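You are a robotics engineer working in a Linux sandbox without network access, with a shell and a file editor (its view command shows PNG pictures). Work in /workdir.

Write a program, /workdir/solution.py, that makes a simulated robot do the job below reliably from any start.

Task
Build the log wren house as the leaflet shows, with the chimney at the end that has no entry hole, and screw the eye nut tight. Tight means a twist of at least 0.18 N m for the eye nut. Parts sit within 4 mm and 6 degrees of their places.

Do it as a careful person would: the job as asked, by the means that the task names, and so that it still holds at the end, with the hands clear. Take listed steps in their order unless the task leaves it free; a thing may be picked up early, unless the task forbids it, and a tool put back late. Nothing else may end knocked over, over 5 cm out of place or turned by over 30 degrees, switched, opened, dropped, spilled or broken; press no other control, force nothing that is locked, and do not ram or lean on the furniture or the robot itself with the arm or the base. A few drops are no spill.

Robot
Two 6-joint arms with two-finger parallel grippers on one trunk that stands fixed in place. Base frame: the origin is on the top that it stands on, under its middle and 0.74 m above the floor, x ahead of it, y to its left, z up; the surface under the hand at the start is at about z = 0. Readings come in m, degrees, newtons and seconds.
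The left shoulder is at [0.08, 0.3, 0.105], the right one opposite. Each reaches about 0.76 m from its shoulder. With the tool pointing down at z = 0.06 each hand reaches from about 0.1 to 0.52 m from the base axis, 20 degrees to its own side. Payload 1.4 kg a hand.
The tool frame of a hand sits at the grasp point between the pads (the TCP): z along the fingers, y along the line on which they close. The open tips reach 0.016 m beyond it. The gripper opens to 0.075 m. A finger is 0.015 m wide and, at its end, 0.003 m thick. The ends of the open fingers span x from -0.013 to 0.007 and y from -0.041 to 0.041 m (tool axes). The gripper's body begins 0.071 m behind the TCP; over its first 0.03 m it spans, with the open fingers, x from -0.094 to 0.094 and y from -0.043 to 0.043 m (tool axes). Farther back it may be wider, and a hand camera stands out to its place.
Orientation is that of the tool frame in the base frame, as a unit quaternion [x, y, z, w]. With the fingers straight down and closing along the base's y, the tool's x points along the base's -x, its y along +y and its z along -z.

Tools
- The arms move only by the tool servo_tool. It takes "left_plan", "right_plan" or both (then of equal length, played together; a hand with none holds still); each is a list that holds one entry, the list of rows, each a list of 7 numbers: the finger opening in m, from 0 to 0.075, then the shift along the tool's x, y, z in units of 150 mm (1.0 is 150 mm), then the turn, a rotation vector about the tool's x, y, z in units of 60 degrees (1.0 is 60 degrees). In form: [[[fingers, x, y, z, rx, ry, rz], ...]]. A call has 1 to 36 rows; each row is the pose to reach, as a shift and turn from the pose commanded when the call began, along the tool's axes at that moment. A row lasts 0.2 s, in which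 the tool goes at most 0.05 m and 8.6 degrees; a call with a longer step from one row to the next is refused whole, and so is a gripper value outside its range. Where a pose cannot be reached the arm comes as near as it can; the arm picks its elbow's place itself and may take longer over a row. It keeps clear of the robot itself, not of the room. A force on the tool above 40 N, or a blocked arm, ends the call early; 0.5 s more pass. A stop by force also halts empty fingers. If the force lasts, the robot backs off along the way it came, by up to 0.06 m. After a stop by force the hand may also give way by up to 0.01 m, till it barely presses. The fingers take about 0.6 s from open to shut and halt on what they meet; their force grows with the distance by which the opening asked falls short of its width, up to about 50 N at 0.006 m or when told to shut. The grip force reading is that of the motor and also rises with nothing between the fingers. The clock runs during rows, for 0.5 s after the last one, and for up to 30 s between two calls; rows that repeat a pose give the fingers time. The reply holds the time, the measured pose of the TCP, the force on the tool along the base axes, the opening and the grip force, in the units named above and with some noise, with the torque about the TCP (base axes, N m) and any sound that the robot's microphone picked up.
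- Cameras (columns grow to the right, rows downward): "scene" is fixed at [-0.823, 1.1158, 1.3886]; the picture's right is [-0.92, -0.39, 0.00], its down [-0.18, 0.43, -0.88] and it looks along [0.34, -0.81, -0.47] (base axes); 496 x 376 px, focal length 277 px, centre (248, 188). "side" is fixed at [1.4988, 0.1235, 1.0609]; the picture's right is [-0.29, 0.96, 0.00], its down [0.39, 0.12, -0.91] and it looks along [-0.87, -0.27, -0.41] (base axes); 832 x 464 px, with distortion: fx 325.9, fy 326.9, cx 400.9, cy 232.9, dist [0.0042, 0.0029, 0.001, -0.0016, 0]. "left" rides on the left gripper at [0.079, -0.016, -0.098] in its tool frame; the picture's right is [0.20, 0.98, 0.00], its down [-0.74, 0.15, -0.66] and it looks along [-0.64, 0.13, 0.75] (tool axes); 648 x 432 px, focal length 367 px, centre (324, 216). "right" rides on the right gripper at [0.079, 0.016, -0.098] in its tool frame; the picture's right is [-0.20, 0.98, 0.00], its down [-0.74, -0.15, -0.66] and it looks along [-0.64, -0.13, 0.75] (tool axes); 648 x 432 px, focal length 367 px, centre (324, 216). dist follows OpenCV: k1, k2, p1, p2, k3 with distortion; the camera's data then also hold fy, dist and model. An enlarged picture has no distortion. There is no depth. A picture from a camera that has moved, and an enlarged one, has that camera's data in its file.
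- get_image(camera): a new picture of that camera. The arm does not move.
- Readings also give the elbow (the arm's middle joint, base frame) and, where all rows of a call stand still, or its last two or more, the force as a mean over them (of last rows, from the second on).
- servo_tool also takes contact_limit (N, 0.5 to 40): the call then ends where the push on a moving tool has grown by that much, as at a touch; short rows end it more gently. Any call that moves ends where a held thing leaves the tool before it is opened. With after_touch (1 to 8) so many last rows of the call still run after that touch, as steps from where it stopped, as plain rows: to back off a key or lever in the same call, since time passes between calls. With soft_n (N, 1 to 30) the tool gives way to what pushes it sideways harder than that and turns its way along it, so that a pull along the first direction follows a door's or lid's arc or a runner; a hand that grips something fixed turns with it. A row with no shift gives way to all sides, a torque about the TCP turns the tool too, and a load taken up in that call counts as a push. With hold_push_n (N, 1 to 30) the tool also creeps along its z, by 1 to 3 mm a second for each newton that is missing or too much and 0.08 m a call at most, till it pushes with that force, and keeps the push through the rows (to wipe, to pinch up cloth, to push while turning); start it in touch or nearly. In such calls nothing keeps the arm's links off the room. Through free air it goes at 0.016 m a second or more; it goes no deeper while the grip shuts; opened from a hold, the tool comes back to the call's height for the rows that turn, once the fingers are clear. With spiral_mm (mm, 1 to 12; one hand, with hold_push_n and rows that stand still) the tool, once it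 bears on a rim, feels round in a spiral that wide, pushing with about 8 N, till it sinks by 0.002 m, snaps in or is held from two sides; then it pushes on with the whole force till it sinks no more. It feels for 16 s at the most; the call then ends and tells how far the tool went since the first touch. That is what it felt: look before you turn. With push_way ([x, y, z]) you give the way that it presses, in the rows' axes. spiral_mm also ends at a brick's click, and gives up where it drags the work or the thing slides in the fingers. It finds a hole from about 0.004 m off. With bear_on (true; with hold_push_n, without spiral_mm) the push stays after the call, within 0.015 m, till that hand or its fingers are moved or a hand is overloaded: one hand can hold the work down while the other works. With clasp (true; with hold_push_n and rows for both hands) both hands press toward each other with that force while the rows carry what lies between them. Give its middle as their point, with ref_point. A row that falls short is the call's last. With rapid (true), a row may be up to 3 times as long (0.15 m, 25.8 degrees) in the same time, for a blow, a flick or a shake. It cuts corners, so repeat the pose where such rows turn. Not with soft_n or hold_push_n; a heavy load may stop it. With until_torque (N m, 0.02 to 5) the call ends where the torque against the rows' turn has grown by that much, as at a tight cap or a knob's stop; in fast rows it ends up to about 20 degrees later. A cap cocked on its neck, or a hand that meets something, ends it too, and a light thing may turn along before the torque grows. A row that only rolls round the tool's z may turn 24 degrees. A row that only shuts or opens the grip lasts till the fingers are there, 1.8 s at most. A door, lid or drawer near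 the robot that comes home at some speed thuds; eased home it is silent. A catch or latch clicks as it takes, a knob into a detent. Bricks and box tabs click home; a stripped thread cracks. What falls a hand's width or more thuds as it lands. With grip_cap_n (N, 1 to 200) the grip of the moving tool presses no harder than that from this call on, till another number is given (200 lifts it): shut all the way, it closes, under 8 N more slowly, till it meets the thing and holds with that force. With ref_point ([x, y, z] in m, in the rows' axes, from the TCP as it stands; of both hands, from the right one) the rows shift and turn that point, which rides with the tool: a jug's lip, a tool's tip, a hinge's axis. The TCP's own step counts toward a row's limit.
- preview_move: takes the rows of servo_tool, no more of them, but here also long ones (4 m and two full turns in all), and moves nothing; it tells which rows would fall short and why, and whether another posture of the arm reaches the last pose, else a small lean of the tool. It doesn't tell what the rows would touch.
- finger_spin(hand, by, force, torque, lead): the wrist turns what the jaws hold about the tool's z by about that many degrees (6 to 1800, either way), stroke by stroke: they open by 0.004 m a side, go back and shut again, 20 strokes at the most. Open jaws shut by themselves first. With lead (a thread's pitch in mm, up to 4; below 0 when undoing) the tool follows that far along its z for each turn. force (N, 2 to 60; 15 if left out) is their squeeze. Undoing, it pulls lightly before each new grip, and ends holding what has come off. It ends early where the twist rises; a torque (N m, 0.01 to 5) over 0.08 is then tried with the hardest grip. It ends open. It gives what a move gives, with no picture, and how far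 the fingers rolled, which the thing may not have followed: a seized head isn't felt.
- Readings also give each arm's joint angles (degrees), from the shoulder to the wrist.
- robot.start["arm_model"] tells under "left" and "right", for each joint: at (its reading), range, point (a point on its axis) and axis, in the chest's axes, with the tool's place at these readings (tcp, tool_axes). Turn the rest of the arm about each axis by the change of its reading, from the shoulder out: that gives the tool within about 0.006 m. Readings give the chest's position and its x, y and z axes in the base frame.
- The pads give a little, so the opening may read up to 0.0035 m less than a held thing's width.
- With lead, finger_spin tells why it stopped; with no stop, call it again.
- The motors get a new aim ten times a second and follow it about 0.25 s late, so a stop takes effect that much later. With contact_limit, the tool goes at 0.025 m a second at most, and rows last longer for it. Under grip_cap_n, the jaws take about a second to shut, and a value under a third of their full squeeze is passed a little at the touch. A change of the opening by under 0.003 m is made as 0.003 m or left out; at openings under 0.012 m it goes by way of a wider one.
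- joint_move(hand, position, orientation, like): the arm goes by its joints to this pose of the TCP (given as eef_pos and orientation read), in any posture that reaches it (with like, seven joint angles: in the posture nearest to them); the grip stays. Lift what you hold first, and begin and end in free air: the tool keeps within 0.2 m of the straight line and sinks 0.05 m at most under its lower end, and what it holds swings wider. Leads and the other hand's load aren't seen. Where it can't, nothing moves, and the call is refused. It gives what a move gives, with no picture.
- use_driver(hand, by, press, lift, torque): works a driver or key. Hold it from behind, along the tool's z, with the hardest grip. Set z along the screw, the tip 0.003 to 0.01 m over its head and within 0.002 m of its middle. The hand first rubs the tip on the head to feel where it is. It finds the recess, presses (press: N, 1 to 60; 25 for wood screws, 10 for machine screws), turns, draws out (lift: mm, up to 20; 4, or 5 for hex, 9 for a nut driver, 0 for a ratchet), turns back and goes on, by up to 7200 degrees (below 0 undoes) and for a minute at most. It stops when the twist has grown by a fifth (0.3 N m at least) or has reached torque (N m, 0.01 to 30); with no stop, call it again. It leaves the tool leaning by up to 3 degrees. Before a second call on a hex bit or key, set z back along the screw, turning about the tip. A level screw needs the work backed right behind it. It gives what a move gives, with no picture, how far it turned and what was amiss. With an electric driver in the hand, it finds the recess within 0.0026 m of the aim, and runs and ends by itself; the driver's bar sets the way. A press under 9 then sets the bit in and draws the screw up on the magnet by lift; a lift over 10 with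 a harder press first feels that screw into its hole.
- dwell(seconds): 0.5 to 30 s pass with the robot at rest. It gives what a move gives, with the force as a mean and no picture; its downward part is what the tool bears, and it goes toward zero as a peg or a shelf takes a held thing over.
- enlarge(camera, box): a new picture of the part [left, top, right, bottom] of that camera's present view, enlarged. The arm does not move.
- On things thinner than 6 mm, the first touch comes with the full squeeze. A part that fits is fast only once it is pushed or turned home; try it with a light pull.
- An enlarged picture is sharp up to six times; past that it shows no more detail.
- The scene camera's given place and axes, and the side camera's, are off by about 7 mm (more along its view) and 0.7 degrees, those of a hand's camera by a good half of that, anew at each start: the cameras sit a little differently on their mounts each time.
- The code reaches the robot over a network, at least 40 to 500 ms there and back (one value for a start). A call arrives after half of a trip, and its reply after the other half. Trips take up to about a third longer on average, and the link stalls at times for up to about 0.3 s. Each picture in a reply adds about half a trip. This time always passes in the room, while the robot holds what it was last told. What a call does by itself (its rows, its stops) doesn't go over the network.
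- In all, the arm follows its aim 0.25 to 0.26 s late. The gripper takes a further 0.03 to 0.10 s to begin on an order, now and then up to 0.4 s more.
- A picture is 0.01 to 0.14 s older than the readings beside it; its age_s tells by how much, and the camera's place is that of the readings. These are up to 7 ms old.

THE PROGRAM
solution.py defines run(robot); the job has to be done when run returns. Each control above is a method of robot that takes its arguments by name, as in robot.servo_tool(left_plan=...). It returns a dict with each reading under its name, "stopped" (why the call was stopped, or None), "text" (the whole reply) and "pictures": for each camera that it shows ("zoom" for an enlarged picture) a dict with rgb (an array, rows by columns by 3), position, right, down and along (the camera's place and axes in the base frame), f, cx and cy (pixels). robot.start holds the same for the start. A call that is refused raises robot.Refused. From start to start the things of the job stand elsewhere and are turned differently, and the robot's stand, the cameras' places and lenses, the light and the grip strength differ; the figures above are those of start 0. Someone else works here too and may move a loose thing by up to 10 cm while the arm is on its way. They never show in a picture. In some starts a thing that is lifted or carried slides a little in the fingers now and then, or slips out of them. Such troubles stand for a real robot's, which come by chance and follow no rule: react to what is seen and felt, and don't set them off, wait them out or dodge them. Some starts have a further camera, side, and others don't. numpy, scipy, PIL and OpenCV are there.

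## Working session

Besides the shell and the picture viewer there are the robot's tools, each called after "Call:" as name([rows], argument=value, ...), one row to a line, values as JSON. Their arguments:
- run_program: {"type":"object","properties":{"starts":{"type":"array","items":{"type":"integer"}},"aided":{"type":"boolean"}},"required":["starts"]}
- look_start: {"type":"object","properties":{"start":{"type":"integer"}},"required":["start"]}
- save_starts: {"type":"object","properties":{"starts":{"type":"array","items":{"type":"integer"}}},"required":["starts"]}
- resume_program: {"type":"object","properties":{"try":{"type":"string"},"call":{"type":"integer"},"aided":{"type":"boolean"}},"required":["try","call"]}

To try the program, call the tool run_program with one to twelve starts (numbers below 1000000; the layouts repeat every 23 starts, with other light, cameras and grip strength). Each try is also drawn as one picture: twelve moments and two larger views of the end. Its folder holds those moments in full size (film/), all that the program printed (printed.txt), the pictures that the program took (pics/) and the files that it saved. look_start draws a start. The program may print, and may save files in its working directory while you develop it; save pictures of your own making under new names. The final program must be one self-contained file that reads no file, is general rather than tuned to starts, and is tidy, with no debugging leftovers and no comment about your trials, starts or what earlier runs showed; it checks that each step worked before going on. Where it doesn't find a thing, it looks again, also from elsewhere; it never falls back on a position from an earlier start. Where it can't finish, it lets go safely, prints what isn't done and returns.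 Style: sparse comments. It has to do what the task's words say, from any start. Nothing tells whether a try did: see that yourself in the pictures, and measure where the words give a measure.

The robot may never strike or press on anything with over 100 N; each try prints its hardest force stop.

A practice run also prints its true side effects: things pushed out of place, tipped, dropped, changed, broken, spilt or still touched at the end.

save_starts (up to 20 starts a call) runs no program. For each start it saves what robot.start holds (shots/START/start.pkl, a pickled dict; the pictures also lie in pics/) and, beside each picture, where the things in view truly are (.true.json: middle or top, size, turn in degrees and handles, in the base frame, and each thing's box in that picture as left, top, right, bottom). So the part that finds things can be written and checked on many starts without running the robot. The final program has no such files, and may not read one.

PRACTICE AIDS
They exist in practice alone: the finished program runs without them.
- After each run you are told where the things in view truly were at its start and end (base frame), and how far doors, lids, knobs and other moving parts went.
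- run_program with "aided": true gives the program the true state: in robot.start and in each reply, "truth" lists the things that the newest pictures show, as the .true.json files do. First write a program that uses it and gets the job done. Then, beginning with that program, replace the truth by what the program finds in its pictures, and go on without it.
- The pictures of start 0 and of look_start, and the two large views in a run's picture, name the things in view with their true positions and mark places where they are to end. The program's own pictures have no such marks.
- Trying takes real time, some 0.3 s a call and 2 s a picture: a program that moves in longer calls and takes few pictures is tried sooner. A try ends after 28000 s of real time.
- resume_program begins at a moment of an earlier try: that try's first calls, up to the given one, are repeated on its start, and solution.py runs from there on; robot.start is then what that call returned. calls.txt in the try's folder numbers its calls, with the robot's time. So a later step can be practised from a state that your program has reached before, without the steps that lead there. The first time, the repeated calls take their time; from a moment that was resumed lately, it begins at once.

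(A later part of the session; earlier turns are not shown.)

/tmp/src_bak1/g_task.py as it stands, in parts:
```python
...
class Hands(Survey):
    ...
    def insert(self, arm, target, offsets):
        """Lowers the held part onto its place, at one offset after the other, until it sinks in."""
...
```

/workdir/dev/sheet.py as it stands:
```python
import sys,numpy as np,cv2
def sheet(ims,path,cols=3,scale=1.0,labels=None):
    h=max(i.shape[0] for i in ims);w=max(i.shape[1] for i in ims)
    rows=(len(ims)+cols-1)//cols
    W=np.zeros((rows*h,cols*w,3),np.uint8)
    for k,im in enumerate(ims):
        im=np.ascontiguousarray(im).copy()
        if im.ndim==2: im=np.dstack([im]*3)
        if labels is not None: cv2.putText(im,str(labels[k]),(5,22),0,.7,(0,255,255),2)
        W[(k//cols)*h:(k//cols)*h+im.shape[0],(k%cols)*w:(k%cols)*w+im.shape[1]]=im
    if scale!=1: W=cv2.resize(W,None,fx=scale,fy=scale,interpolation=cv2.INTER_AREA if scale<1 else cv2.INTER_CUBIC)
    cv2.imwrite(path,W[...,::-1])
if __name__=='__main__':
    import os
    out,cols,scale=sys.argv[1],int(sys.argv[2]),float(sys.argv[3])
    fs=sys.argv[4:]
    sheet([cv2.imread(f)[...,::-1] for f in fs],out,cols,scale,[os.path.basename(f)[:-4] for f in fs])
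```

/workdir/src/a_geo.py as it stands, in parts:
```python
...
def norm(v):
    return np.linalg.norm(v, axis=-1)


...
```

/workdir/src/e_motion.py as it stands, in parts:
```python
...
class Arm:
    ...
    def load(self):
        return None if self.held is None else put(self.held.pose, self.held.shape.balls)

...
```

```bash
cd /workdir; cat > /tmp/g2.py <<'E'
import sys;sys.path.insert(0,'/workdir/dev')
from lib import *
D=pickle.load(open('/tmp/guardD.pkl','rb'))
def hand(T,core,side=1):
    core=(core-T[:3,3])@T[:3,:3]/MM
    boxes=((-81,-61,-200),(5,61,-47)),((-5,-43,-60),(5,43,11))
    return np.array([norm(core-np.clip(core,*b)) for b in boxes]+[norm(core-(81,-16*side,-108))-17]),core
zs=np.arange(0,.6,.005)
for title,sel,axis in (('mast',lambda d:"body" in d[1],np.c_[0*zs,0*zs,zs]),('col',lambda d:d[0]==1 and 'other' in d[1],np.c_[0*zs+.06,0*zs-.3,zs][:22])):
    rows=[]
    for d in D:
        if not sel(d):continue
        g,c=hand(d[2],axis);i,j=np.unravel_index(g.argmin(),g.shape);rows.append((i,axis[j,2]*1e3,g.min(),*c[j],d[3]*1e3))
    rows=np.array(sorted(rows));print(title)
    for i in range(3):
        r=rows[rows[:,0]==i]
        for lo,hi in ((0,30),(30,70),(70,101),(101,150),(150,600)):
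            s=r[(r[:,1]>=lo)&(r[:,1]<hi)]
            if len(s):print(' part',i,'z',lo,hi,len(s),np.sort(s[:,2]).round().astype(int)[::max(1,len(s)//12)],int(s[:,2].max()))
rows=[]
for d in D:
    if d[0]==0 and d[1]=='free':
        g,c=hand(d[2],np.c_[0*zs,0*zs,zs]);i,j=np.unravel_index(g.argmin(),g.shape);rows.append((int(g.min()),int(i),int(zs[j]*1e3)))
print(sorted(rows)[:30])
E
python /tmp/g2.py
```

```text
mast
 part 0 z 30 70 1 [52] 52
 part 0 z 70 101 6 [ 18  29  34  40  49 173] 172
 part 0 z 101 150 6 [ 0  9 19 21 24 26] 26
 part 0 z 150 600 23 [  0   0   0   1   3   6   7  12  13  22  22  26  34  41  62  84  99 109 133 143 144 161 181] 181
 part 1 z 0 30 2 [47 99] 99
 part 1 z 30 70 2 [54 57] 56
 part 1 z 70 101 4 [28 34 35 39] 38
 part 1 z 101 150 3 [ 9 18 20] 20
 part 1 z 150 600 4 [ 0  3  5 24] 23
 part 2 z 30 70 1 [55] 55
 part 2 z 70 101 5 [ 25  35 164 171 174] 173
 part 2 z 101 150 9 [ 12  13  21  26  27  95 123 158 178] 178
 part 2 z 150 600 5 [  4  11  15  23 106] 106
col
 part 0 z 30 70 1 [54] 54
 part 0 z 70 101 8 [60 64 67 67 71 71 71 75] 75
 part 0 z 101 150 21 [ 55  57  57  60  63  65  66  67  68  68  69  70  71  71  73  76  77  96  98 100 104] 103
 part 1 z 30 70 2 [50 55] 55
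 part 1 z 70 101 15 [49 58 58 60 62 62 63 63 64 65 65 66 66 68 68] 67
 part 1 z 101 150 45 [49 57 57 59 61 62 62 63 64 66 66 68 69 72 73] 74
 part 2 z 101 150 24 [42 50 56 58 59 59 61 64 64 66 67 71] 72
[(-14, 2, 215), (-7, 2, 260), (-6, 2, 215), (-5, 2, 290), (-3, 2, 280), (0, 0, 95), (0, 0, 130), (0, 0, 140), (0, 0, 160), (0, 0, 165), (0, 0, 210), (0, 0, 210), (0, 0, 210), (0, 0, 210), (0, 0, 215), (0, 0, 220), (0, 0, 225), (0, 0, 230), (0, 0, 250), (0, 0, 250), (0, 0, 255), (0, 0, 260), (0, 0, 270), (0, 0, 270), (0, 0, 280), (0, 0, 280), (0, 0, 285), (0, 0, 290), (0, 0, 300), (0, 0, 350)]
```

```bash
cd /workdir; ls; wc -l src/*.py; ls dev; ls runs | tail -20
```

```text
dev
pics
runs
shots
snap
solution.py
src
start0
v
   158 src/a_geo.py
   254 src/b_shapes.py
   343 src/c_vision.py
   151 src/d_detect.py
   274 src/e_motion.py
    66 src/f_look.py
   238 src/f_survey.py
   307 src/g_task.py
   372 src/h_house.py
  2163 total
__pycache__
boot.py
cal.py
cal1.pkl
cal1f.pkl
cal2.pkl
cal6.pkl
dimfit.py
ed.py
fake.py
fitkin.py
gen2.py
genviews.py
genviews2.py
grip_views.pkl
guard.pkl
guard.py
guardfit.py
kin.py
kin0.py
lib.py
mech.py
mk.py
nut1.py
nut2.py
nut3.py
plane.py
plot.py
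scene1.pkl
sfm.py
sheet.py
show.py
sum.py
t1.py
t10.py
t11.py
t12.py
t13.py
t14.py
t15.py
t16.py
t17.py
t18.py
t19.py
t2.py
t20.py
t21.py
t22.py
t23.py
t24.py
t25.py
t26.py
t27.py
t28.py
t29.py
t3.py
t30.py
t31.py
t32.py
t33.py
t34.py
t35.py
t36.py
t4.py
t5.py
t6.py
t7.py
t8.py
t9.py
truecam.py
views.pkl
026_start13
026_start2
026_start4
027_start1
027_start10
027_start2
027_start7
028_start2
029_start2
030_start2
031_start2
032_start2
033_start24
033_start26
033_start28
033_start29
033_start31
033_start32
034_start0
035_start0
```

```bash
cd /workdir; cat src/a_geo.py src/b_shapes.py
```

```text
"""Builds the log wren house with two arms, guided by their hand cameras."""
import copy
import itertools
import math
from functools import partial

import cv2
import numpy as np
from scipy.linalg import block_diag
from scipy.spatial import ConvexHull
from scipy.spatial.transform import Rotation

MM = 0.001
DEG = math.pi / 180
EX, EY, EZ = np.eye(3)
DOWN = np.diag([-1.0, 1.0, -1.0])


# ---------------------------------------------------------------- geometry

def rot(v):
    return cv2.Rodrigues(np.array(v, float))[0]


def rotvec(R):
    return Rotation.from_matrix(R[:3, :3]).as_rotvec()


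def about(axis, angle):
    """Rotation about a coordinate axis, for one angle or a stack of them."""
    c, s = np.cos(angle), np.sin(angle)
    R, i, j = np.zeros(np.shape(angle) + (3, 3)), (axis + 1) % 3, (axis + 2) % 3
    R[..., axis, axis], R[..., i, i], R[..., j, j], R[..., j, i], R[..., i, j] = 1, c, c, s, -s
    return R


def frame(R=np.eye(3), t=(0, 0, 0)):
    T = np.zeros(np.broadcast_shapes(np.shape(R)[:-2], np.shape(t)[:-1]) + (4, 4))
    T[..., :3, :3], T[..., :3, 3], T[..., 3, 3] = R, t, 1
    return T


def shift(*t):
    return frame(t=t if len(t) == 3 else t[0])


def turn(v):
    return frame(rot(v))


def inv(T):
    return frame(T[:3, :3].T, -T[:3, :3].T @ T[:3, 3])


def put(T, points):
    """Points moved by a pose; a stack of poses gives a stack of results."""
    t = T[..., :3, 3] if np.ndim(points) == 1 or T.ndim == 2 else T[..., None, :3, 3]
    return np.asarray(points) @ np.swapaxes(T[..., :3, :3], -1, -2) + t


def unit(v):
    v = np.asarray(v, float)
    return v / np.maximum(np.linalg.norm(v, axis=-1, keepdims=True), 1e-12)


def norm(v):
    return np.linalg.norm(v, axis=-1)


def cross(a, b):
    return np.stack([a[..., 1] * b[..., 2] - a[..., 2] * b[..., 1],
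                     a[..., 2] * b[..., 0] - a[..., 0] * b[..., 2],
                     a[..., 0] * b[..., 1] - a[..., 1] * b[..., 0]], -1)


def wrap(a, period=2 * math.pi):
    return (a + period / 2) % period - period / 2


def yaw_of(T):
    return math.atan2(T[1, 0], T[0, 0])


def flat(x, y, yaw, z=0.0):
    return frame(about(2, yaw), np.stack(np.broadcast_arrays(x, y, z), -1))


def blend(A, B, t):
    R = rot(t * rotvec(B[:3, :3] @ A[:3, :3].T)) @ A[:3, :3]
    return frame(R, A[:3, 3] + t * (B[:3, 3] - A[:3, 3]))


def gap(A, B):
    return norm(A[:3, 3] - B[:3, 3]), norm(rotvec(A[:3, :3] @ B[:3, :3].T))


def twists(T):
    """Base-frame twists of small shifts along and turns about the axes of T."""
    R = T[:3, :3]
    return np.block([[R, cross(T[:3, 3], R.T).T], [np.zeros((3, 3)), R]])


# ---------------------------------------------------------------- kinematics

UPPER, FORE, FORE_UP, WRIST = 0.264, 0.245, 0.060, 0.074
TCP_FROM_WRIST = np.array([0.044, 0.0, 0.1662])
TOOL_AHEAD = np.array([[0, 0, 1], [0, 1, 0], [-1, 0, 0]], float)


def joint_limits(side):
    base = (-173, 148) if side > 0 else (-148, 173)
    return np.array([base, (-88, 118), (2, 175), (-88, 88), (-88, 88), (-118, 118)]).T * DEG


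def forward(side, q):
    """Tool pose, and a point and the axis of each joint."""
    q = np.moveaxis(q, -1, 0)
    R1 = about(2, q[0])
    R3 = R1 @ about(1, q[1] + q[2] - math.pi / 2)
    R4 = R3 @ about(1, q[3])
    R5 = R4 @ about(2, q[4])
    R = R5 @ about(0, q[5]) @ TOOL_AHEAD
    p1 = R1[..., 2] * 0.105 + (0.06, 0.3 * side, 0)
    p2 = p1 + R1[..., 0] * 0.02
    p3 = p2 + UPPER * (R1 @ about(1, q[1]))[..., 2]
    p4 = p3 + R3 @ (FORE, 0, FORE_UP)
    p5 = p4 + WRIST * R4[..., 0]
    axes = np.stack([R1[..., 2], R1[..., 1], R1[..., 1], R1[..., 1], R4[..., 2], R5[..., 0]], -2)
    return frame(R, p5 + R @ TCP_FROM_WRIST), np.stack([p1, p2, p3, p4, p5, p5], -2), axes


def inverse(side, T):
    """Joint angles for one tool pose or a stack of them; NaN where out of reach."""
    R = T[..., :3, :3]
    w = T[..., :3, 3] - R @ TCP_FROM_WRIST - (0.06, 0.3 * side, 0.105)
    q1 = np.arctan2(w[..., 1], w[..., 0])
    c, s = np.cos(q1), np.sin(q1)
    out = R[..., 0, 2] * c + R[..., 1, 2] * s
    across = R[..., 1, :] * c[..., None] - R[..., 0, :] * s[..., None]
    pitch = wrap(np.arctan2(-R[..., 2, 2], out) - 1) + 1
    q5 = np.arcsin(np.clip(across[..., 2], -1, 1))
    q6 = np.arctan2(across[..., 0], across[..., 1])
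    r = np.hypot(w[..., 0], w[..., 1]) - 0.02 - WRIST * np.cos(pitch)
    z = w[..., 2] + WRIST * np.sin(pitch)
    d, fore = np.hypot(r, z), math.hypot(FORE, FORE_UP)
    with np.errstate(invalid="ignore"):
        q2 = np.arctan2(r, z) - np.arccos((UPPER ** 2 + d * d - fore ** 2) / (2 * UPPER * d))
        q3 = np.arccos((d * d - UPPER ** 2 - fore ** 2) / (2 * UPPER * fore)) + math.atan2(FORE_UP, FORE)
    return np.stack([q1, q2, q3, pitch - q2 - q3 + math.pi / 2, q5, q6], -1)


def leeway(side, q):
    """Angle left to the nearest joint limit; the elbow is kept off its straight line."""
    low, high = joint_limits(side)
    low[2] = 24 * DEG
    return np.nan_to_num(np.minimum(q - low, high - q).min(-1), nan=-1.0)


# ---------------------------------------------------------------- shapes of the parts

class Shape:
    """Convex pieces and marked lines (mm), sampled along their edges."""

    def __init__(self, pieces, marks=(), step=2.0):
        self.pieces = [np.array(p, float) * MM for p in pieces]
        self.planes, edges = [], []
        for k, V in enumerate(self.pieces):
            hull = ConvexHull(V)
            eq = hull.equations
            self.planes.append(eq[np.unique(eq.round(5) + 0.0, axis=0, return_index=True)[1]])
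            for i, corners in enumerate(hull.simplices):
                for n, j in enumerate(hull.neighbors[i]):
                    if j > i and eq[i, :3] @ eq[j, :3] < 0.99999:
                        edges.append((*V[np.delete(corners, n)], eq[i, :3], eq[j, :3], k))
        for line, normal in marks:
            line = np.array(line, float) * MM
            edges += [(a, b, unit(normal), unit(normal), -1) for a, b in zip(line, line[1:])]
        a, b, n1, n2, owner = map(np.array, zip(*edges))
        count = np.ceil(norm(b - a) / (step * MM) - 1e-6).astype(int)
        e = np.repeat(np.arange(len(a)), count)
        t = np.concatenate([(np.arange(n) + 0.5) / n for n in count])
        points = a[e] + t[:, None] * (b - a)[e]
        keep = np.ones(len(e), bool)
        for k, planes in enumerate(self.planes):
            buried = (points @ planes[:, :3].T + planes[:, 3]).max(1) < 2e-5
            keep &= ~buried | (owner[e] == k) | (owner[e] < 0)
        e = e[keep]
        self.points, self.along, self.n1, self.n2 = points[keep], unit(b - a)[e], n1[e], n2[e]
        self.crease = ((n1 * n2).sum(1) < 0.55)[e] | (owner[e] < 0)
        self.length = (norm(b - a) / count)[e]
        self.corners = np.vstack(self.pieces)
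        self.low, self.high = self.corners.min(0), self.corners.max(0)
        self.middle = (self.low + self.high) / 2
        self.radius, self.long = norm(self.corners - self.middle).max(), np.eye(3)[np.argmax(self.high - self.low)]
        self.balls = self.points[np.unique((self.points / (9 * MM)).round(), axis=0, return_index=True)[1]]
        self.bounds = np.c_[np.r_[np.eye(3), -np.eye(3)], np.r_[-self.high, self.low]]
        random = np.random.default_rng(0)
        some = np.searchsorted(np.cumsum(self.length), (np.arange(64) + random.random(64)) / 64 * self.length.sum())
        centres = np.array([p.mean(0) for p in self.pieces])[np.maximum(owner[e][some], 0)]
        skin, outward = self.points[some], unit(self.n1 + self.n2)[some]
        core = skin - 1.2 * MM * outward + (centres - skin) * 0.7 * random.random((64, 1)) ** 3
        self.probes = np.r_[core, skin + 7 * MM * outward]

    def distance(self, points, within):
        """Lower bound of each point's distance, tight for those within the given ones; negative inside."""
        d = np.abs(points - self.middle) - (self.high - self.low) / 2
        d = norm(np.maximum(d, 0)) + np.minimum(d.max(-1), 0)
        near = d < within
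        if near.any():
            exact = np.min([(points[near] @ p[:, :3].T + p[:, 3]).max(-1) for p in self.planes], axis=0)
            d[near] = np.maximum(d[near], exact)
        return d


def box(x, y, z):
    spans = [(-v / 2, v / 2) if np.isscalar(v) else v for v in (x, y, z)]
    return np.array(list(itertools.product(*spans)), float)


def circle(radius, n=16):
    t = np.arange(n + 1) * 2 * math.pi / n
    return radius * np.c_[np.cos(t), np.sin(t)]


def prism(outline, axis, *levels):
    return np.vstack([np.insert(np.array(outline, float), axis, v, axis=1) for v in levels])


def lathe(*rings):
    return np.vstack([prism(circle(r)[:-1], 2, z) for r, z in rings])


def square(side):
    return side / 2 * np.array([(-1, -1), (1, -1), (1, 1), (-1, 1), (-1, -1)])


DIM = dict(
    log_l=80, log_w=10.35, log_h=10.55, log_e=2.42, notch_c=55, notch_w=22.5, floor=5.35,
    base_x=84.65, base_y=84.55, base_z=14.9, sill_z=16.6, sill_c=55, rod_r=2.8, rod_z=180, washer=8,
    cleat_l=59.4, cleat_w=13.7, cleat_z=7.5, cleat_x=85.9, cleat_y=85.9,
    gable_l=79.6, gable_t=10.25, eave=12.4, apex=68.25, gable_n=5.5, gable_c=55, gable_w=22.5,
    peg_s=59.2, peg_r=3.05, peg_l=11.2, entry_z=30.7, entry_r=13.9,
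    roof_l=90, roof_w=52.55, roof_t=5.6, handle_l=79.4, handle_w=13.5, handle_z=21.5, handle_y=0,
    hole_c=55.1, hole_y=0, hole_r=3.9,
    ridge_l=92.7, ridge_w=20.6, ridge_h=19.1, ridge_v=12.6, ridge_f=18.3, ridge_r=3.7, stub_x=58, stub_w=9.7,
    stub_z=31, chimney_w=24.3, chimney_h=33.3, flue=11.2,
    collar_r=10.5, collar_h=10.9, ring_z=26.45, ring_r=13.45, wire=3.1,
    fz0=14, fz1=-12.4, fz2=-38, fz3=-54.6, fx0=6.3, fx4=6.6, fb0=-4.3, fb1=-30.3, fb2=-50, fi0=-0.4, fi4=3.6,
    fo0=2.9, fo1=7.5, fo2=18.1, fo3=25)


def log_pieces(d, bottom=None):
    def outline(z):
        y = d["log_w"] * np.maximum(1 - np.abs(z / d["log_h"]) ** d["log_e"], 0) ** (1 / d["log_e"])
        return np.r_[np.c_[y, z], np.c_[-y, z]]
    half = np.r_[0.45 * d["floor"], d["floor"], d["log_h"] * np.array([0.68, 0.82, 0.92, 0.98, 1.0])]
    z = np.r_[0.0, half, -half] if bottom is None else np.r_[half, bottom]
    full, band = outline(z), outline(z[np.abs(z) <= d["floor"]])
    inner, outer = d["notch_c"] - d["notch_w"] / 2, d["notch_c"] + d["notch_w"] / 2
    pieces, marks, w = [prism(full, 0, -inner, inner)], [], outline(half[1:2])[0, 0]
    for s in (1, -1):
        pieces += [prism(band, 0, s * inner, s * outer), prism(full, 0, s * outer, s * d["log_l"])]
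        for x, up in itertools.product((inner, outer), (1, -1) if bottom is None else (1,)):
            marks.append(([(s * x, -w, up * d["floor"]), (s * x, w, up * d["floor"])], EZ * up))
    return pieces, marks


def base_pieces(d):
    pieces = [box(2 * d["base_x"], 2 * d["base_y"], (0, d["base_z"])),
              lathe((d["rod_r"], d["base_z"]), (d["rod_r"], d["rod_z"] - 1.5), (d["rod_r"] - 1, d["rod_z"]))]
    marks = [(prism(circle(d["washer"]), 2, d["base_z"] + 1), EZ)]
    for s in (1, -1):
        at = np.array([0, s * d["sill_c"], d["sill_z"]])
        sill, lines = log_pieces(d, bottom=d["base_z"] - d["sill_z"])
        pieces += [p + at for p in sill]
        marks += [(line + at, normal) for line, normal in lines]
    return pieces, marks


def plate_pieces(d):
    return base_pieces(d)[0][:1] + cleat_pieces(d)[0], []


def cleat_pieces(d):
    out, z = np.array([0, d["cleat_w"]]), (0, d["cleat_z"])
    return [p for s in (1, -1) for p in (box(s * (d["cleat_x"] + out), d["cleat_l"], z),
                                         box(d["cleat_l"], s * (d["cleat_y"] + out), z))], []


def gable_pieces(d, entry):
    end, n, t = d["gable_l"], d["gable_n"], d["gable_t"]
    inner, outer = d["gable_c"] - d["gable_w"] / 2, d["gable_c"] + d["gable_w"] / 2
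    slope = math.atan2(d["apex"] - d["eave"], end)
    pieces = [prism([(-end, n), (end, n), (end, d["eave"]), (0, d["apex"]), (-end, d["eave"])], 1, -t, t),
              box(2 * inner, 2 * t, (0, n))]
    marks = []
    for s in (1, -1):
        peg = lathe((d["peg_r"], 0), (d["peg_r"], d["peg_l"] - 0.8), (d["peg_r"] - 0.8, d["peg_l"]))
        pieces += [box((s * outer, s * end), 2 * t, (0, n)),
                   (peg + EX * s * d["peg_s"]) @ rot(EY * s * slope).T + EZ * d["apex"]]
        if entry:
            marks.append((prism(circle(d["entry_r"], 24) + (0, d["entry_z"]), 1, s * t), EY * s))
    return pieces, marks


def roof_pieces(d):
    w, z = d["handle_w"] / 2, d["handle_z"]
    section = np.array([(s * y, h) for s in (1, -1) for y, h in ((w, d["roof_t"]), (w, z - 2), (w - 2, z))])
    handle = prism(section + (d["handle_y"], 0), 0, -d["handle_l"] / 2, d["handle_l"] / 2)
    holes = [(prism(circle(d["hole_r"]) + (s * d["hole_c"], d["hole_y"]), 2, d["roof_t"]), EZ) for s in (1, -1)]
    return [box(2 * d["roof_l"], 2 * d["roof_w"], (0, d["roof_t"])), handle], holes


def ridge_pieces(d):
    w, h = d["ridge_w"], d["ridge_h"]
    halves = [prism([(0, d["ridge_v"]), (s * d["ridge_f"], 0), (s * w, 0), (s * w, h), (0, h)],
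                    0, -d["ridge_l"], d["ridge_l"]) for s in (1, -1)]
    stub = box(d["stub_w"], d["stub_w"], (h, d["stub_z"])) + EX * d["stub_x"]
    return halves + [stub], [(prism(circle(d["ridge_r"]), 2, h), EZ)]


def chimney_pieces(d):
    w, h = d["chimney_w"], d["chimney_h"]
    return [box(w, w, (0, h))], [(prism(square(d["flue"]), 2, z), EZ * s) for z, s in ((0, -1), (h, 1))]


def nut_pieces(d):
    r, h = d["collar_r"], d["collar_h"]
    wire = circle(d["wire"], 12)[:-1]
    hoops = [np.c_[c * (d["ring_r"] + wire[:, 0]), wire[:, 1], d["ring_z"] + s * (d["ring_r"] + wire[:, 0])]
             for c, s in circle(1)]
    collar = lathe((r - 0.8, 0), (r, 0.8), (r, h - 0.8), (r - 0.8, h))
    return [collar] + [np.r_[a, b] for a, b in zip(hoops, hoops[1:])], [(prism(circle(3.3), 2, 0), -EZ)]


def finger_pieces(d, side):
    def section(z, back, outer):
        t = (d["fz0"] - z) / 78
        front, inner = d["fx0"] + t * (d["fx4"] - d["fx0"]), d["fi0"] + t * (d["fi4"] - d["fi0"])
        return box((back, front), (side * inner, side * outer), (z, z))
    levels = [section(d["fz0"], d["fb0"], d["fo0"]), section(d["fz1"], d["fb1"], d["fo1"]),
              section(d["fz2"], d["fb2"], d["fo2"]), section(d["fz3"], -94, d["fo3"]), section(-62, -94, d["fo3"])]
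    return [np.r_[a, b] for a, b in zip(levels, levels[1:])], []


def robot_pieces(d):
    mast = [lathe((24, 0), (24, 700)), lathe((58, 0), (58, 22))]
    return mast + [box((-40, 48), (s * 205, s * 395), (0, 22)) + EX * 60 for s in (1, -1)], []


def leaflet_pieces(d, back):
    return [prism([(0, 0), (back, 0), (168, 261), (168, 262)], 1, -206, 206)], []


def unseen_pieces(d):
    """Where things may stand before the table has been looked at."""
    return [box((0, 750), 940, (0, 60)), box((260, 360), 100, (0, 185)), box((570, 800), 600, (0, 270))], []


BUILD = dict(leaflet=lambda d: leaflet_pieces(d, 1), easel=lambda d: leaflet_pieces(d, 300),
             board=lambda d: (roof_pieces(d)[0][:1], []), unseen=unseen_pieces, palm=lambda d: ([box((-95, 10), 128, (-86, -61))], []), stand=robot_pieces,
             finger1=lambda d: finger_pieces(d, 1), finger2=lambda d: finger_pieces(d, -1),
             log=log_pieces, base=base_pieces, plate=plate_pieces, cleats=cleat_pieces, roof=roof_pieces, ridge=ridge_pieces,
             plain=lambda d: gable_pieces(d, False), entry=lambda d: gable_pieces(d, True),
             chimney=chimney_pieces, nut=nut_pieces, site=lambda d: ([box(186, 194, (-10, 170))], []))
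SHAPES = {kind: Shape(*build(DIM), step=1.0 if kind in ("nut", "chimney") else 2.0)
          for kind, build in BUILD.items()}


def finger_balls():
    balls = []
    for z in (14.2, 10, 5, 0, -6, -12, -19, -27, -37, -50):
        back, inner, outer = (np.interp(z, (-55, -38, -12, 14), v) for v in (
            (-94, -52, -30.5, -4.5), (3, 2, 1, 0), (25, 18, 7.5, 3)))
        r = (outer - inner) / 2 + 0.3
        count = int((7 - back) / max(5, 1.6 * r)) + 1
        balls += [(x, (inner + outer) / 2, z, r) for x in np.linspace(back + r, 7 - r, count)]
    return np.array(balls) * MM


FINGER_BALLS = finger_balls()
PALM_BALLS = np.array([(x, y, -74, 14) for x in np.linspace(-84, -3, 6) for y in (-31, -10, 10, 31)]) * MM
WRIST_BALLS = np.array([(-44, 0, z, 31) for z in (-100, -130, -160, -185)] + [(-80, 0, -95, 19), (85, -16, -108, 17)]
                       + [(x, -0.15 * x - 3, 0.1 * x - 118, 7) for x in range(-8, 70, 12)]) * MM


def hand_balls(opening):
    finger = FINGER_BALLS + (0, opening / 2, 0, 0)
    return np.r_[finger, finger * (1, -1, 1, 1), PALM_BALLS]


def fold_gap(side, T, points):
    """How far the hand is from where the robot's own guard halts it before its shoulder and upper arm."""
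    shoulder, elbow = points[:, 1], points[:, 2]
    core = np.stack([shoulder - 0.05 * EZ] + [shoulder + t * (elbow - shoulder) for t in (0, 0.15, 0.3, 0.45)], 1)
    core = (core - T[:, None, :3, 3]) @ T[:, :3, :3] / MM
    boxes = ((-81, -61, -200), (5, 61, -47)), ((-5, -43, -60), (5, 43, 11))
    gaps = [norm(core - np.clip(core, *b)) for b in boxes] + [norm(core - (81, -16 * side, -108)) - 17]
    return (np.min(gaps, axis=0) - (50, 54, 53, 45, 50)).min(1) * MM


def arm_balls(side, T, points, axes):
    """Centres and radii of balls that cover an arm behind its fingers."""
    shoulder, elbow, wrist, hand = (points[..., k, :] for k in (1, 2, 3, 4))
    motor = hand + 0.062 * axes[..., 4, :]
    links = [(motor, 0.04), (motor + 0.3 * (wrist - hand), 0.042), (wrist, 0.043), (elbow, 0.06)]
    links += [(elbow + t * (wrist - elbow), 0.044) for t in (0.2, 0.4, 0.6, 0.8)]
    links += [(shoulder + t * (elbow - shoulder), 0.05) for t in (0.3, 0.55, 0.8)]
    centres = np.concatenate([put(T, WRIST_BALLS[:, :3] * (1, side, 1)), np.stack([c for c, _ in links], -2)], -2)
    return centres, np.r_[WRIST_BALLS[:, 3], [r for _, r in links]]
```

```bash
cd /workdir; cat src/e_motion.py
```

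```text
# ---------------------------------------------------------------- moving

OPEN = 0.075
ROOM = 18 * MM


class Setback(Exception):
    """A step went otherwise than planned."""


class NoWay(Setback):
    """No clear way was found; nothing has moved."""


class Arm:
    def __init__(self, side, reply):
        self.side, self.name, self.model = side, "left" if side > 0 else "right", ArmModel(side)
        self.held, self.grasp, self.slipped, self.width = None, None, False, OPEN
        self.slack, self.way, self.droop = np.zeros((3, 6))
        self.dead = np.array([0, 0.11, 0.07, 0.36, 0.48, 0.44]) * DEG
        self.read(reply)
        self.aim = self.goal = self.at = self.q

    def read(self, reply):
        """Joins the rounded joint and tool readings into finer joint angles."""
        angles, position, quat, self.opening, self.squeeze, self.torque = (
            np.array(reply[f"{self.name}_{key}"])
            for key in ("joint angles", "eef_pos", "orientation", "grip_width", "grip_force", "ft_torque"))
        q = (np.delete(angles, 2) - (0, 0, 0, 0, 90, 0)) * DEG * (-self.side, 1, 1, 1, self.side, -self.side)
        T, points, axes = forward(self.side, q)
        A = np.r_[np.eye(6) / (0.03 * DEG), cross(axes, T[:3, 3] - points).T / (0.05 * MM), axes.T / (0.035 * DEG)]
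        b = np.r_[np.zeros(6), (position - T[:3, 3]) / (0.05 * MM),
                  rotvec(Rotation.from_quat(quat).as_matrix() @ T[:3, :3].T) / (0.035 * DEG)]
        self.q = q + np.linalg.lstsq(A, b, rcond=None)[0]

    def chain(self, q=None):
        q = self.q if q is None else q
        return self.model.chain(q, self.model.error(q) + self.slack)

    def pose(self, q=None):
        return self.chain(q)[0]

    def joints(self, T):
        return self.model.joints(T) - self.slack

    def balls(self, q, opening, load=None):
        """Centres and radii of the balls that cover the load, the hand and the arm."""
        T, points, axes = self.chain(q)
        hand = hand_balls(opening)
        if load is not None:
            hand = np.r_[np.insert(load, 3, 0, axis=1), hand]
        centres, radii = arm_balls(self.side, T, points, axes)
        return np.concatenate([put(T, hand[:, :3]), centres], -2), np.r_[hand[:, 3], radii + 3 * MM]

    def take(self, body, grasp, pose):
        self.held, self.grasp, self.slipped, body.holder, body.askew = body, grasp, False, self.side, False
        body.set(pose)

    def let_go(self):
        self.held.set(self.pose() @ self.held.pose)
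        self.held.holder = None
        self.held = None

    def load(self):
        return None if self.held is None else put(self.held.pose, self.held.shape.balls)

    def aims(self, goals):
        """Commands that lead the joints by their friction."""
        out = []
        for self.goal in goals:
            moved = np.abs(self.goal - self.at) > 0.1 * DEG
            self.way = np.where(moved, np.sign(self.goal - self.at), self.way)
            self.at = np.where(moved, self.goal, self.at)
            out.append(self.goal + self.dead * self.way + self.droop)
        return np.array(out)

    def learn(self, gain=0.3):
        """In free air, what is left of a move tells of the load, and of where the wrist has stuck."""
        wrist = np.arange(6) > 2
        miss = np.clip(self.goal - self.q, -0.6 * DEG, 0.6 * DEG)
        self.droop = 0.85 * self.droop + gain * miss * np.where(wrist, np.abs(self.way), 1)
        self.at, self.way = np.where(wrist, self.q, self.at), np.where(wrist, 0, self.way)


def apart(centres, radii, others, sizes):
    """Least gap between each set of balls and another set."""
    squares = (centres ** 2).sum(-1)[..., None] + (others ** 2).sum(-1) - 2 * centres @ others.T
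    return (np.sqrt(np.maximum(squares, 0)) - sizes).min(-1) - radii


def paced(side, path, step, swing=7 * DEG):
    """Rows along a fine joint path, starting and ending gently."""
    T = forward(side, path)[0]
    cosine = (np.einsum("nij,nij->n", T[1:, :3, :3], T[:-1, :3, :3]) - 1) / 2
    cost = np.maximum(norm(np.diff(T[:, :3, 3], axis=0)) / step, np.arccos(np.clip(cosine, -1, 1)) / swing)
    s = np.r_[0, np.cumsum(cost + 1e-9)]
    for n in itertools.count(1):
        speed = np.minimum(np.minimum(np.arange(n), np.arange(n)[::-1]) * 0.35 + 0.4, 1)
        if speed.sum() >= s[-1]:
            at = np.cumsum(speed) / speed.sum() * s[-1]
            return np.column_stack([np.interp(at, s, column) for column in path.T])


def between(a, b):
    return np.linspace(a, b, int(np.abs((b - a) * (3, 3, 3, 2, 1.5, 1)).max() / (4.5 * DEG)) + 3)


class Rig:
    """Both arms, and what is known to stand round them."""

    def __init__(self, robot):
        self.robot, self.bodies, self.fixtures = robot, [], [Body("stand", np.eye(4))]
        self.arms = {side: Arm(side, robot.start) for side in (1, -1)}
        self.random, self.lead = np.random.default_rng(0), None

    def call(self, name, **arguments):
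        reply = getattr(self.robot, name)(**arguments)
        note("call", name, arguments, reply)
        if "left_eef_pos" in reply:
            for arm in self.arms.values():
                arm.read(reply)
        return reply

    def standing(self):
        return [b for b in self.bodies if b.holder is None]

    def room(self, arm, Q, opening, load=None, skip=(), alone=False):
        """Least clearance of an arm and its load at each of the joint readings Q."""
        centres, radii = arm.balls(Q, opening, load)
        low, high, wary = centres.min((0, 1)) - 0.1, centres.max((0, 1)) + 0.1, 0 if self.lead is None else 55 * MM

        def nearest(d, bodies, margin):
            for body in bodies:
                pose = body.pose
                middle = put(pose, body.shape.middle)
                if body not in skip and norm(middle - np.clip(middle, low, high)) < body.shape.radius:
                    d = np.minimum(d, body.shape.distance(put(inv(pose), centres), radii + margin) - radii)
            return d

        d = nearest(centres[..., 2] - radii, [b for b in self.standing() if b.kind != "leaflet"], 2 * ROOM + wary)
        # While a part is astray, it may lie on the table or on any other.
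        d = nearest(np.clip(d / 4, d - wary, d), self.fixtures, 2 * ROOM)
        column = np.array([(0.06, 0.3 * arm.side, z) for z in (0.04, 0.1)])
        d[:, :-3] = np.minimum(d[:, :-3], apart(centres[:, :-3], radii[:-3], column, 0.06))
        d = np.minimum(d.min(1), fold_gap(arm.side, *forward(arm.side, Q)[:2]))
        if not alone:
            other = self.arms[-arm.side]
            others, sizes = other.balls(other.q, other.opening, other.load())
            some = (np.arange(len(sizes)) % 3 == 0) | (sizes > 0.012)
            others, sizes = others[some], sizes[some] + 3 * MM
            near = (apart(centres[:, ::4].reshape(1, -1, 3), 0, others, sizes).reshape(len(d), -1).min(1) < 0.13)
            if near.any():
                d[near] = np.minimum(d[near], apart(centres[near], radii, others, sizes).min(1))
        return d

    def play(self, arm, goals, width=None, hold=0, **options):
        """Runs rows of joint goals; an early stop is a setback."""
        aims = arm.aims([*goals, *[goals[-1]] * hold])
        arm.width = arm.width if width is None else width
        while len(aims):
            steps = inv(forward(arm.side, arm.aim)[0]) @ forward(arm.side, aims[:36])[0]
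            turns = Rotation.from_matrix(steps[:, :3, :3]).as_rotvec()
            count = np.argmax(np.r_[norm(turns) > 168 * DEG, True])
            rows = np.c_[np.full(len(steps), arm.width), steps[:, :3, 3] / 0.15, turns / (60 * DEG)][:count]
            reply = self.call("servo_tool", **{arm.name + "_plan": [rows.tolist()]}, **options)
            short = "out of reach" in reply["text"] and np.abs(arm.q - aims[count - 1]).max() > 2 * DEG
            for hand in self.arms.values():
                hand.slipped = hand.held is not None and (hand.opening < 2.5 * MM or "left the tool" in reply["text"])
            slipped = any(hand.slipped for hand in self.arms.values())
            if reply["stopped"] or short or slipped:
                arm.aim = arm.goal = arm.at = arm.q
                arm.way = np.zeros(6)
                raise Setback("a part slipped out" if slipped else reply["stopped"] or "the arm fell short")
            arm.aim, aims = aims[count - 1], aims[count:]

    def grip(self, arm, width, **options):
        self.play(arm, [arm.goal], width, **options)

    def sync(self, arm):
        """Makes the commanded pose known again; the hand must be in free air."""
        T, q = forward(arm.side, arm.aim)[0], arm.aim / DEG
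        like = np.insert(q * (-arm.side, 1, 1, 1, arm.side, -arm.side) + (0, 0, 0, 0, 90, 0), 2, 0)
        try:
            self.call("joint_move", hand=arm.name, position=T[:3, 3].tolist(), like=like.tolist(),
                      orientation=Rotation.from_matrix(T[:3, :3]).as_quat().tolist())
        except self.robot.Refused:
            pass

    def track(self, arm, poses, step, start=None):
        """Rows that carry the tool straight from pose to pose."""
        rows, here = [], arm.pose(arm.goal if start is None else start)
        for T in poses:
            path = arm.joints(np.array([blend(here, T, t) for t in np.linspace(0, 1, 9)]))
            if leeway(arm.side, path).min() < -8 * DEG:
                raise Setback("a straight move is out of reach")
            rows += list(paced(arm.side, path, step))
            here = T
        return rows

    def line(self, arm, *poses, step=20 * MM, **options):
        self.play(arm, self.track(arm, poses, step), **options)

    def withdraw(self, arm, distance):
        """Backs a hand off, upward if it can."""
        for way in (EZ, unit(EZ - arm.pose()[:3, 2]), -arm.pose()[:3, 2]):
            T = shift(distance * way) @ arm.pose()
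            if leeway(arm.side, arm.joints(T)) > 0:
                return self.line(arm, T, step=10 * MM, hold=1)

    def escape(self, arm, q, opening):
        """Short steps from a tight spot toward the open."""
        way, load = [q], arm.load()
        room = self.room(arm, q[None], opening, load)[0]
        while room < 2 * ROOM and len(way) < 7:
            steps = self.random.normal(size=(80, 6)) * (1.5, 2, 3, 4, 4, 6) * DEG
            ends, middles = (self.room(arm, way[-1] + t * steps, opening, load) for t in (1, 0.5))
            ends[(middles < room - MM) | (leeway(arm.side, way[-1] + steps) < DEG)] = -1
            if ends.max() < room + MM:
                break
            room = ends.max()
            way.append(way[-1] + steps[ends.argmax()])
        return way

    def route(self, arm, goal, opening, wanted):
        """Corners of a short clear way in joint space, or None."""
        start, load, weight = arm.goal, arm.load(), np.array([3, 3, 3, 1.5, 1.5, 0.7])
        ends = np.array([start, goal])
        tips, tight = arm.pose(ends)[:, :3, 3], self.room(arm, ends, opening, load)

        def clear(Q):
            away = norm(arm.pose(Q)[:, None, :3, 3] - tips)
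            need = np.minimum((tight - 0.25 * np.abs(tight) - MM + 0.15 * away).min(1), wanted)
            return self.room(arm, Q, opening, load) >= need

        def passes(a, b):
            Q = between(a, b)
            return clear(Q[2::5]).all() and clear(Q).all()

        def straighten(way):
            far = next(k for k in range(len(way) - 1, 0, -1) if k == 1 or passes(way[0], way[k]))
            return [way[0], *(straighten(way[far:]) if far < len(way) - 1 else way[-1:])]

        if passes(start, goal):
            return [start, goal]
        low, high = joint_limits(arm.side)
        trees = [[[q], self.escape(arm, q, opening)] for q in ends]
        for spread in (3, 6, 10, 15, 22, 30, 40, 55):
            vias = start + self.random.random((90, 1)) * (goal - start)
            vias += self.random.normal(size=vias.shape) * spread * DEG * (0.7, 0.8, 1, 1.2, 1, 1)
            vias = np.clip(vias, np.maximum(low, (-9, -9, 24 * DEG, -9, -9, -9)) + 3 * DEG, high - 3 * DEG)
            vias = vias[clear(vias)]
            for via in vias[np.argsort(norm((vias - start) * weight) + norm((vias - goal) * weight))[:10]]:
                joined = []
                for tree in trees:
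                    nearest = tree[1:2] + sorted(tree[:1] + tree[2:], key=lambda way: norm((way[-1] - via) * weight))[:2]
                    way = next((way for way in nearest if passes(way[-1], via)), None)
                    if way is not None:
                        tree.append(way + [via])
                        joined.append(way)
                if len(joined) == 2:
                    return straighten(joined[0] + [via] + joined[1][::-1])
        return None

    def travel(self, arm, goal, width=None):
        """Goes through free air to these joint readings, and there opens the fingers if they have room."""
        corners = self.route(arm, goal, arm.opening, ROOM) or self.route(arm, goal, arm.opening, 0.5 * ROOM)
        if corners is None:
            raise NoWay("no clear way")
        self.sync(arm)
        arm.slack = np.zeros(6)
        self.play(arm, [q for a, b in zip(corners, corners[1:]) for q in paced(arm.side, between(a, b), 40 * MM)], hold=2)
        arm.learn(0.1)
        if width not in (None, arm.width) and self.room(arm, arm.q[None], width)[0] > 5 * MM:
            self.grip(arm, width)
```

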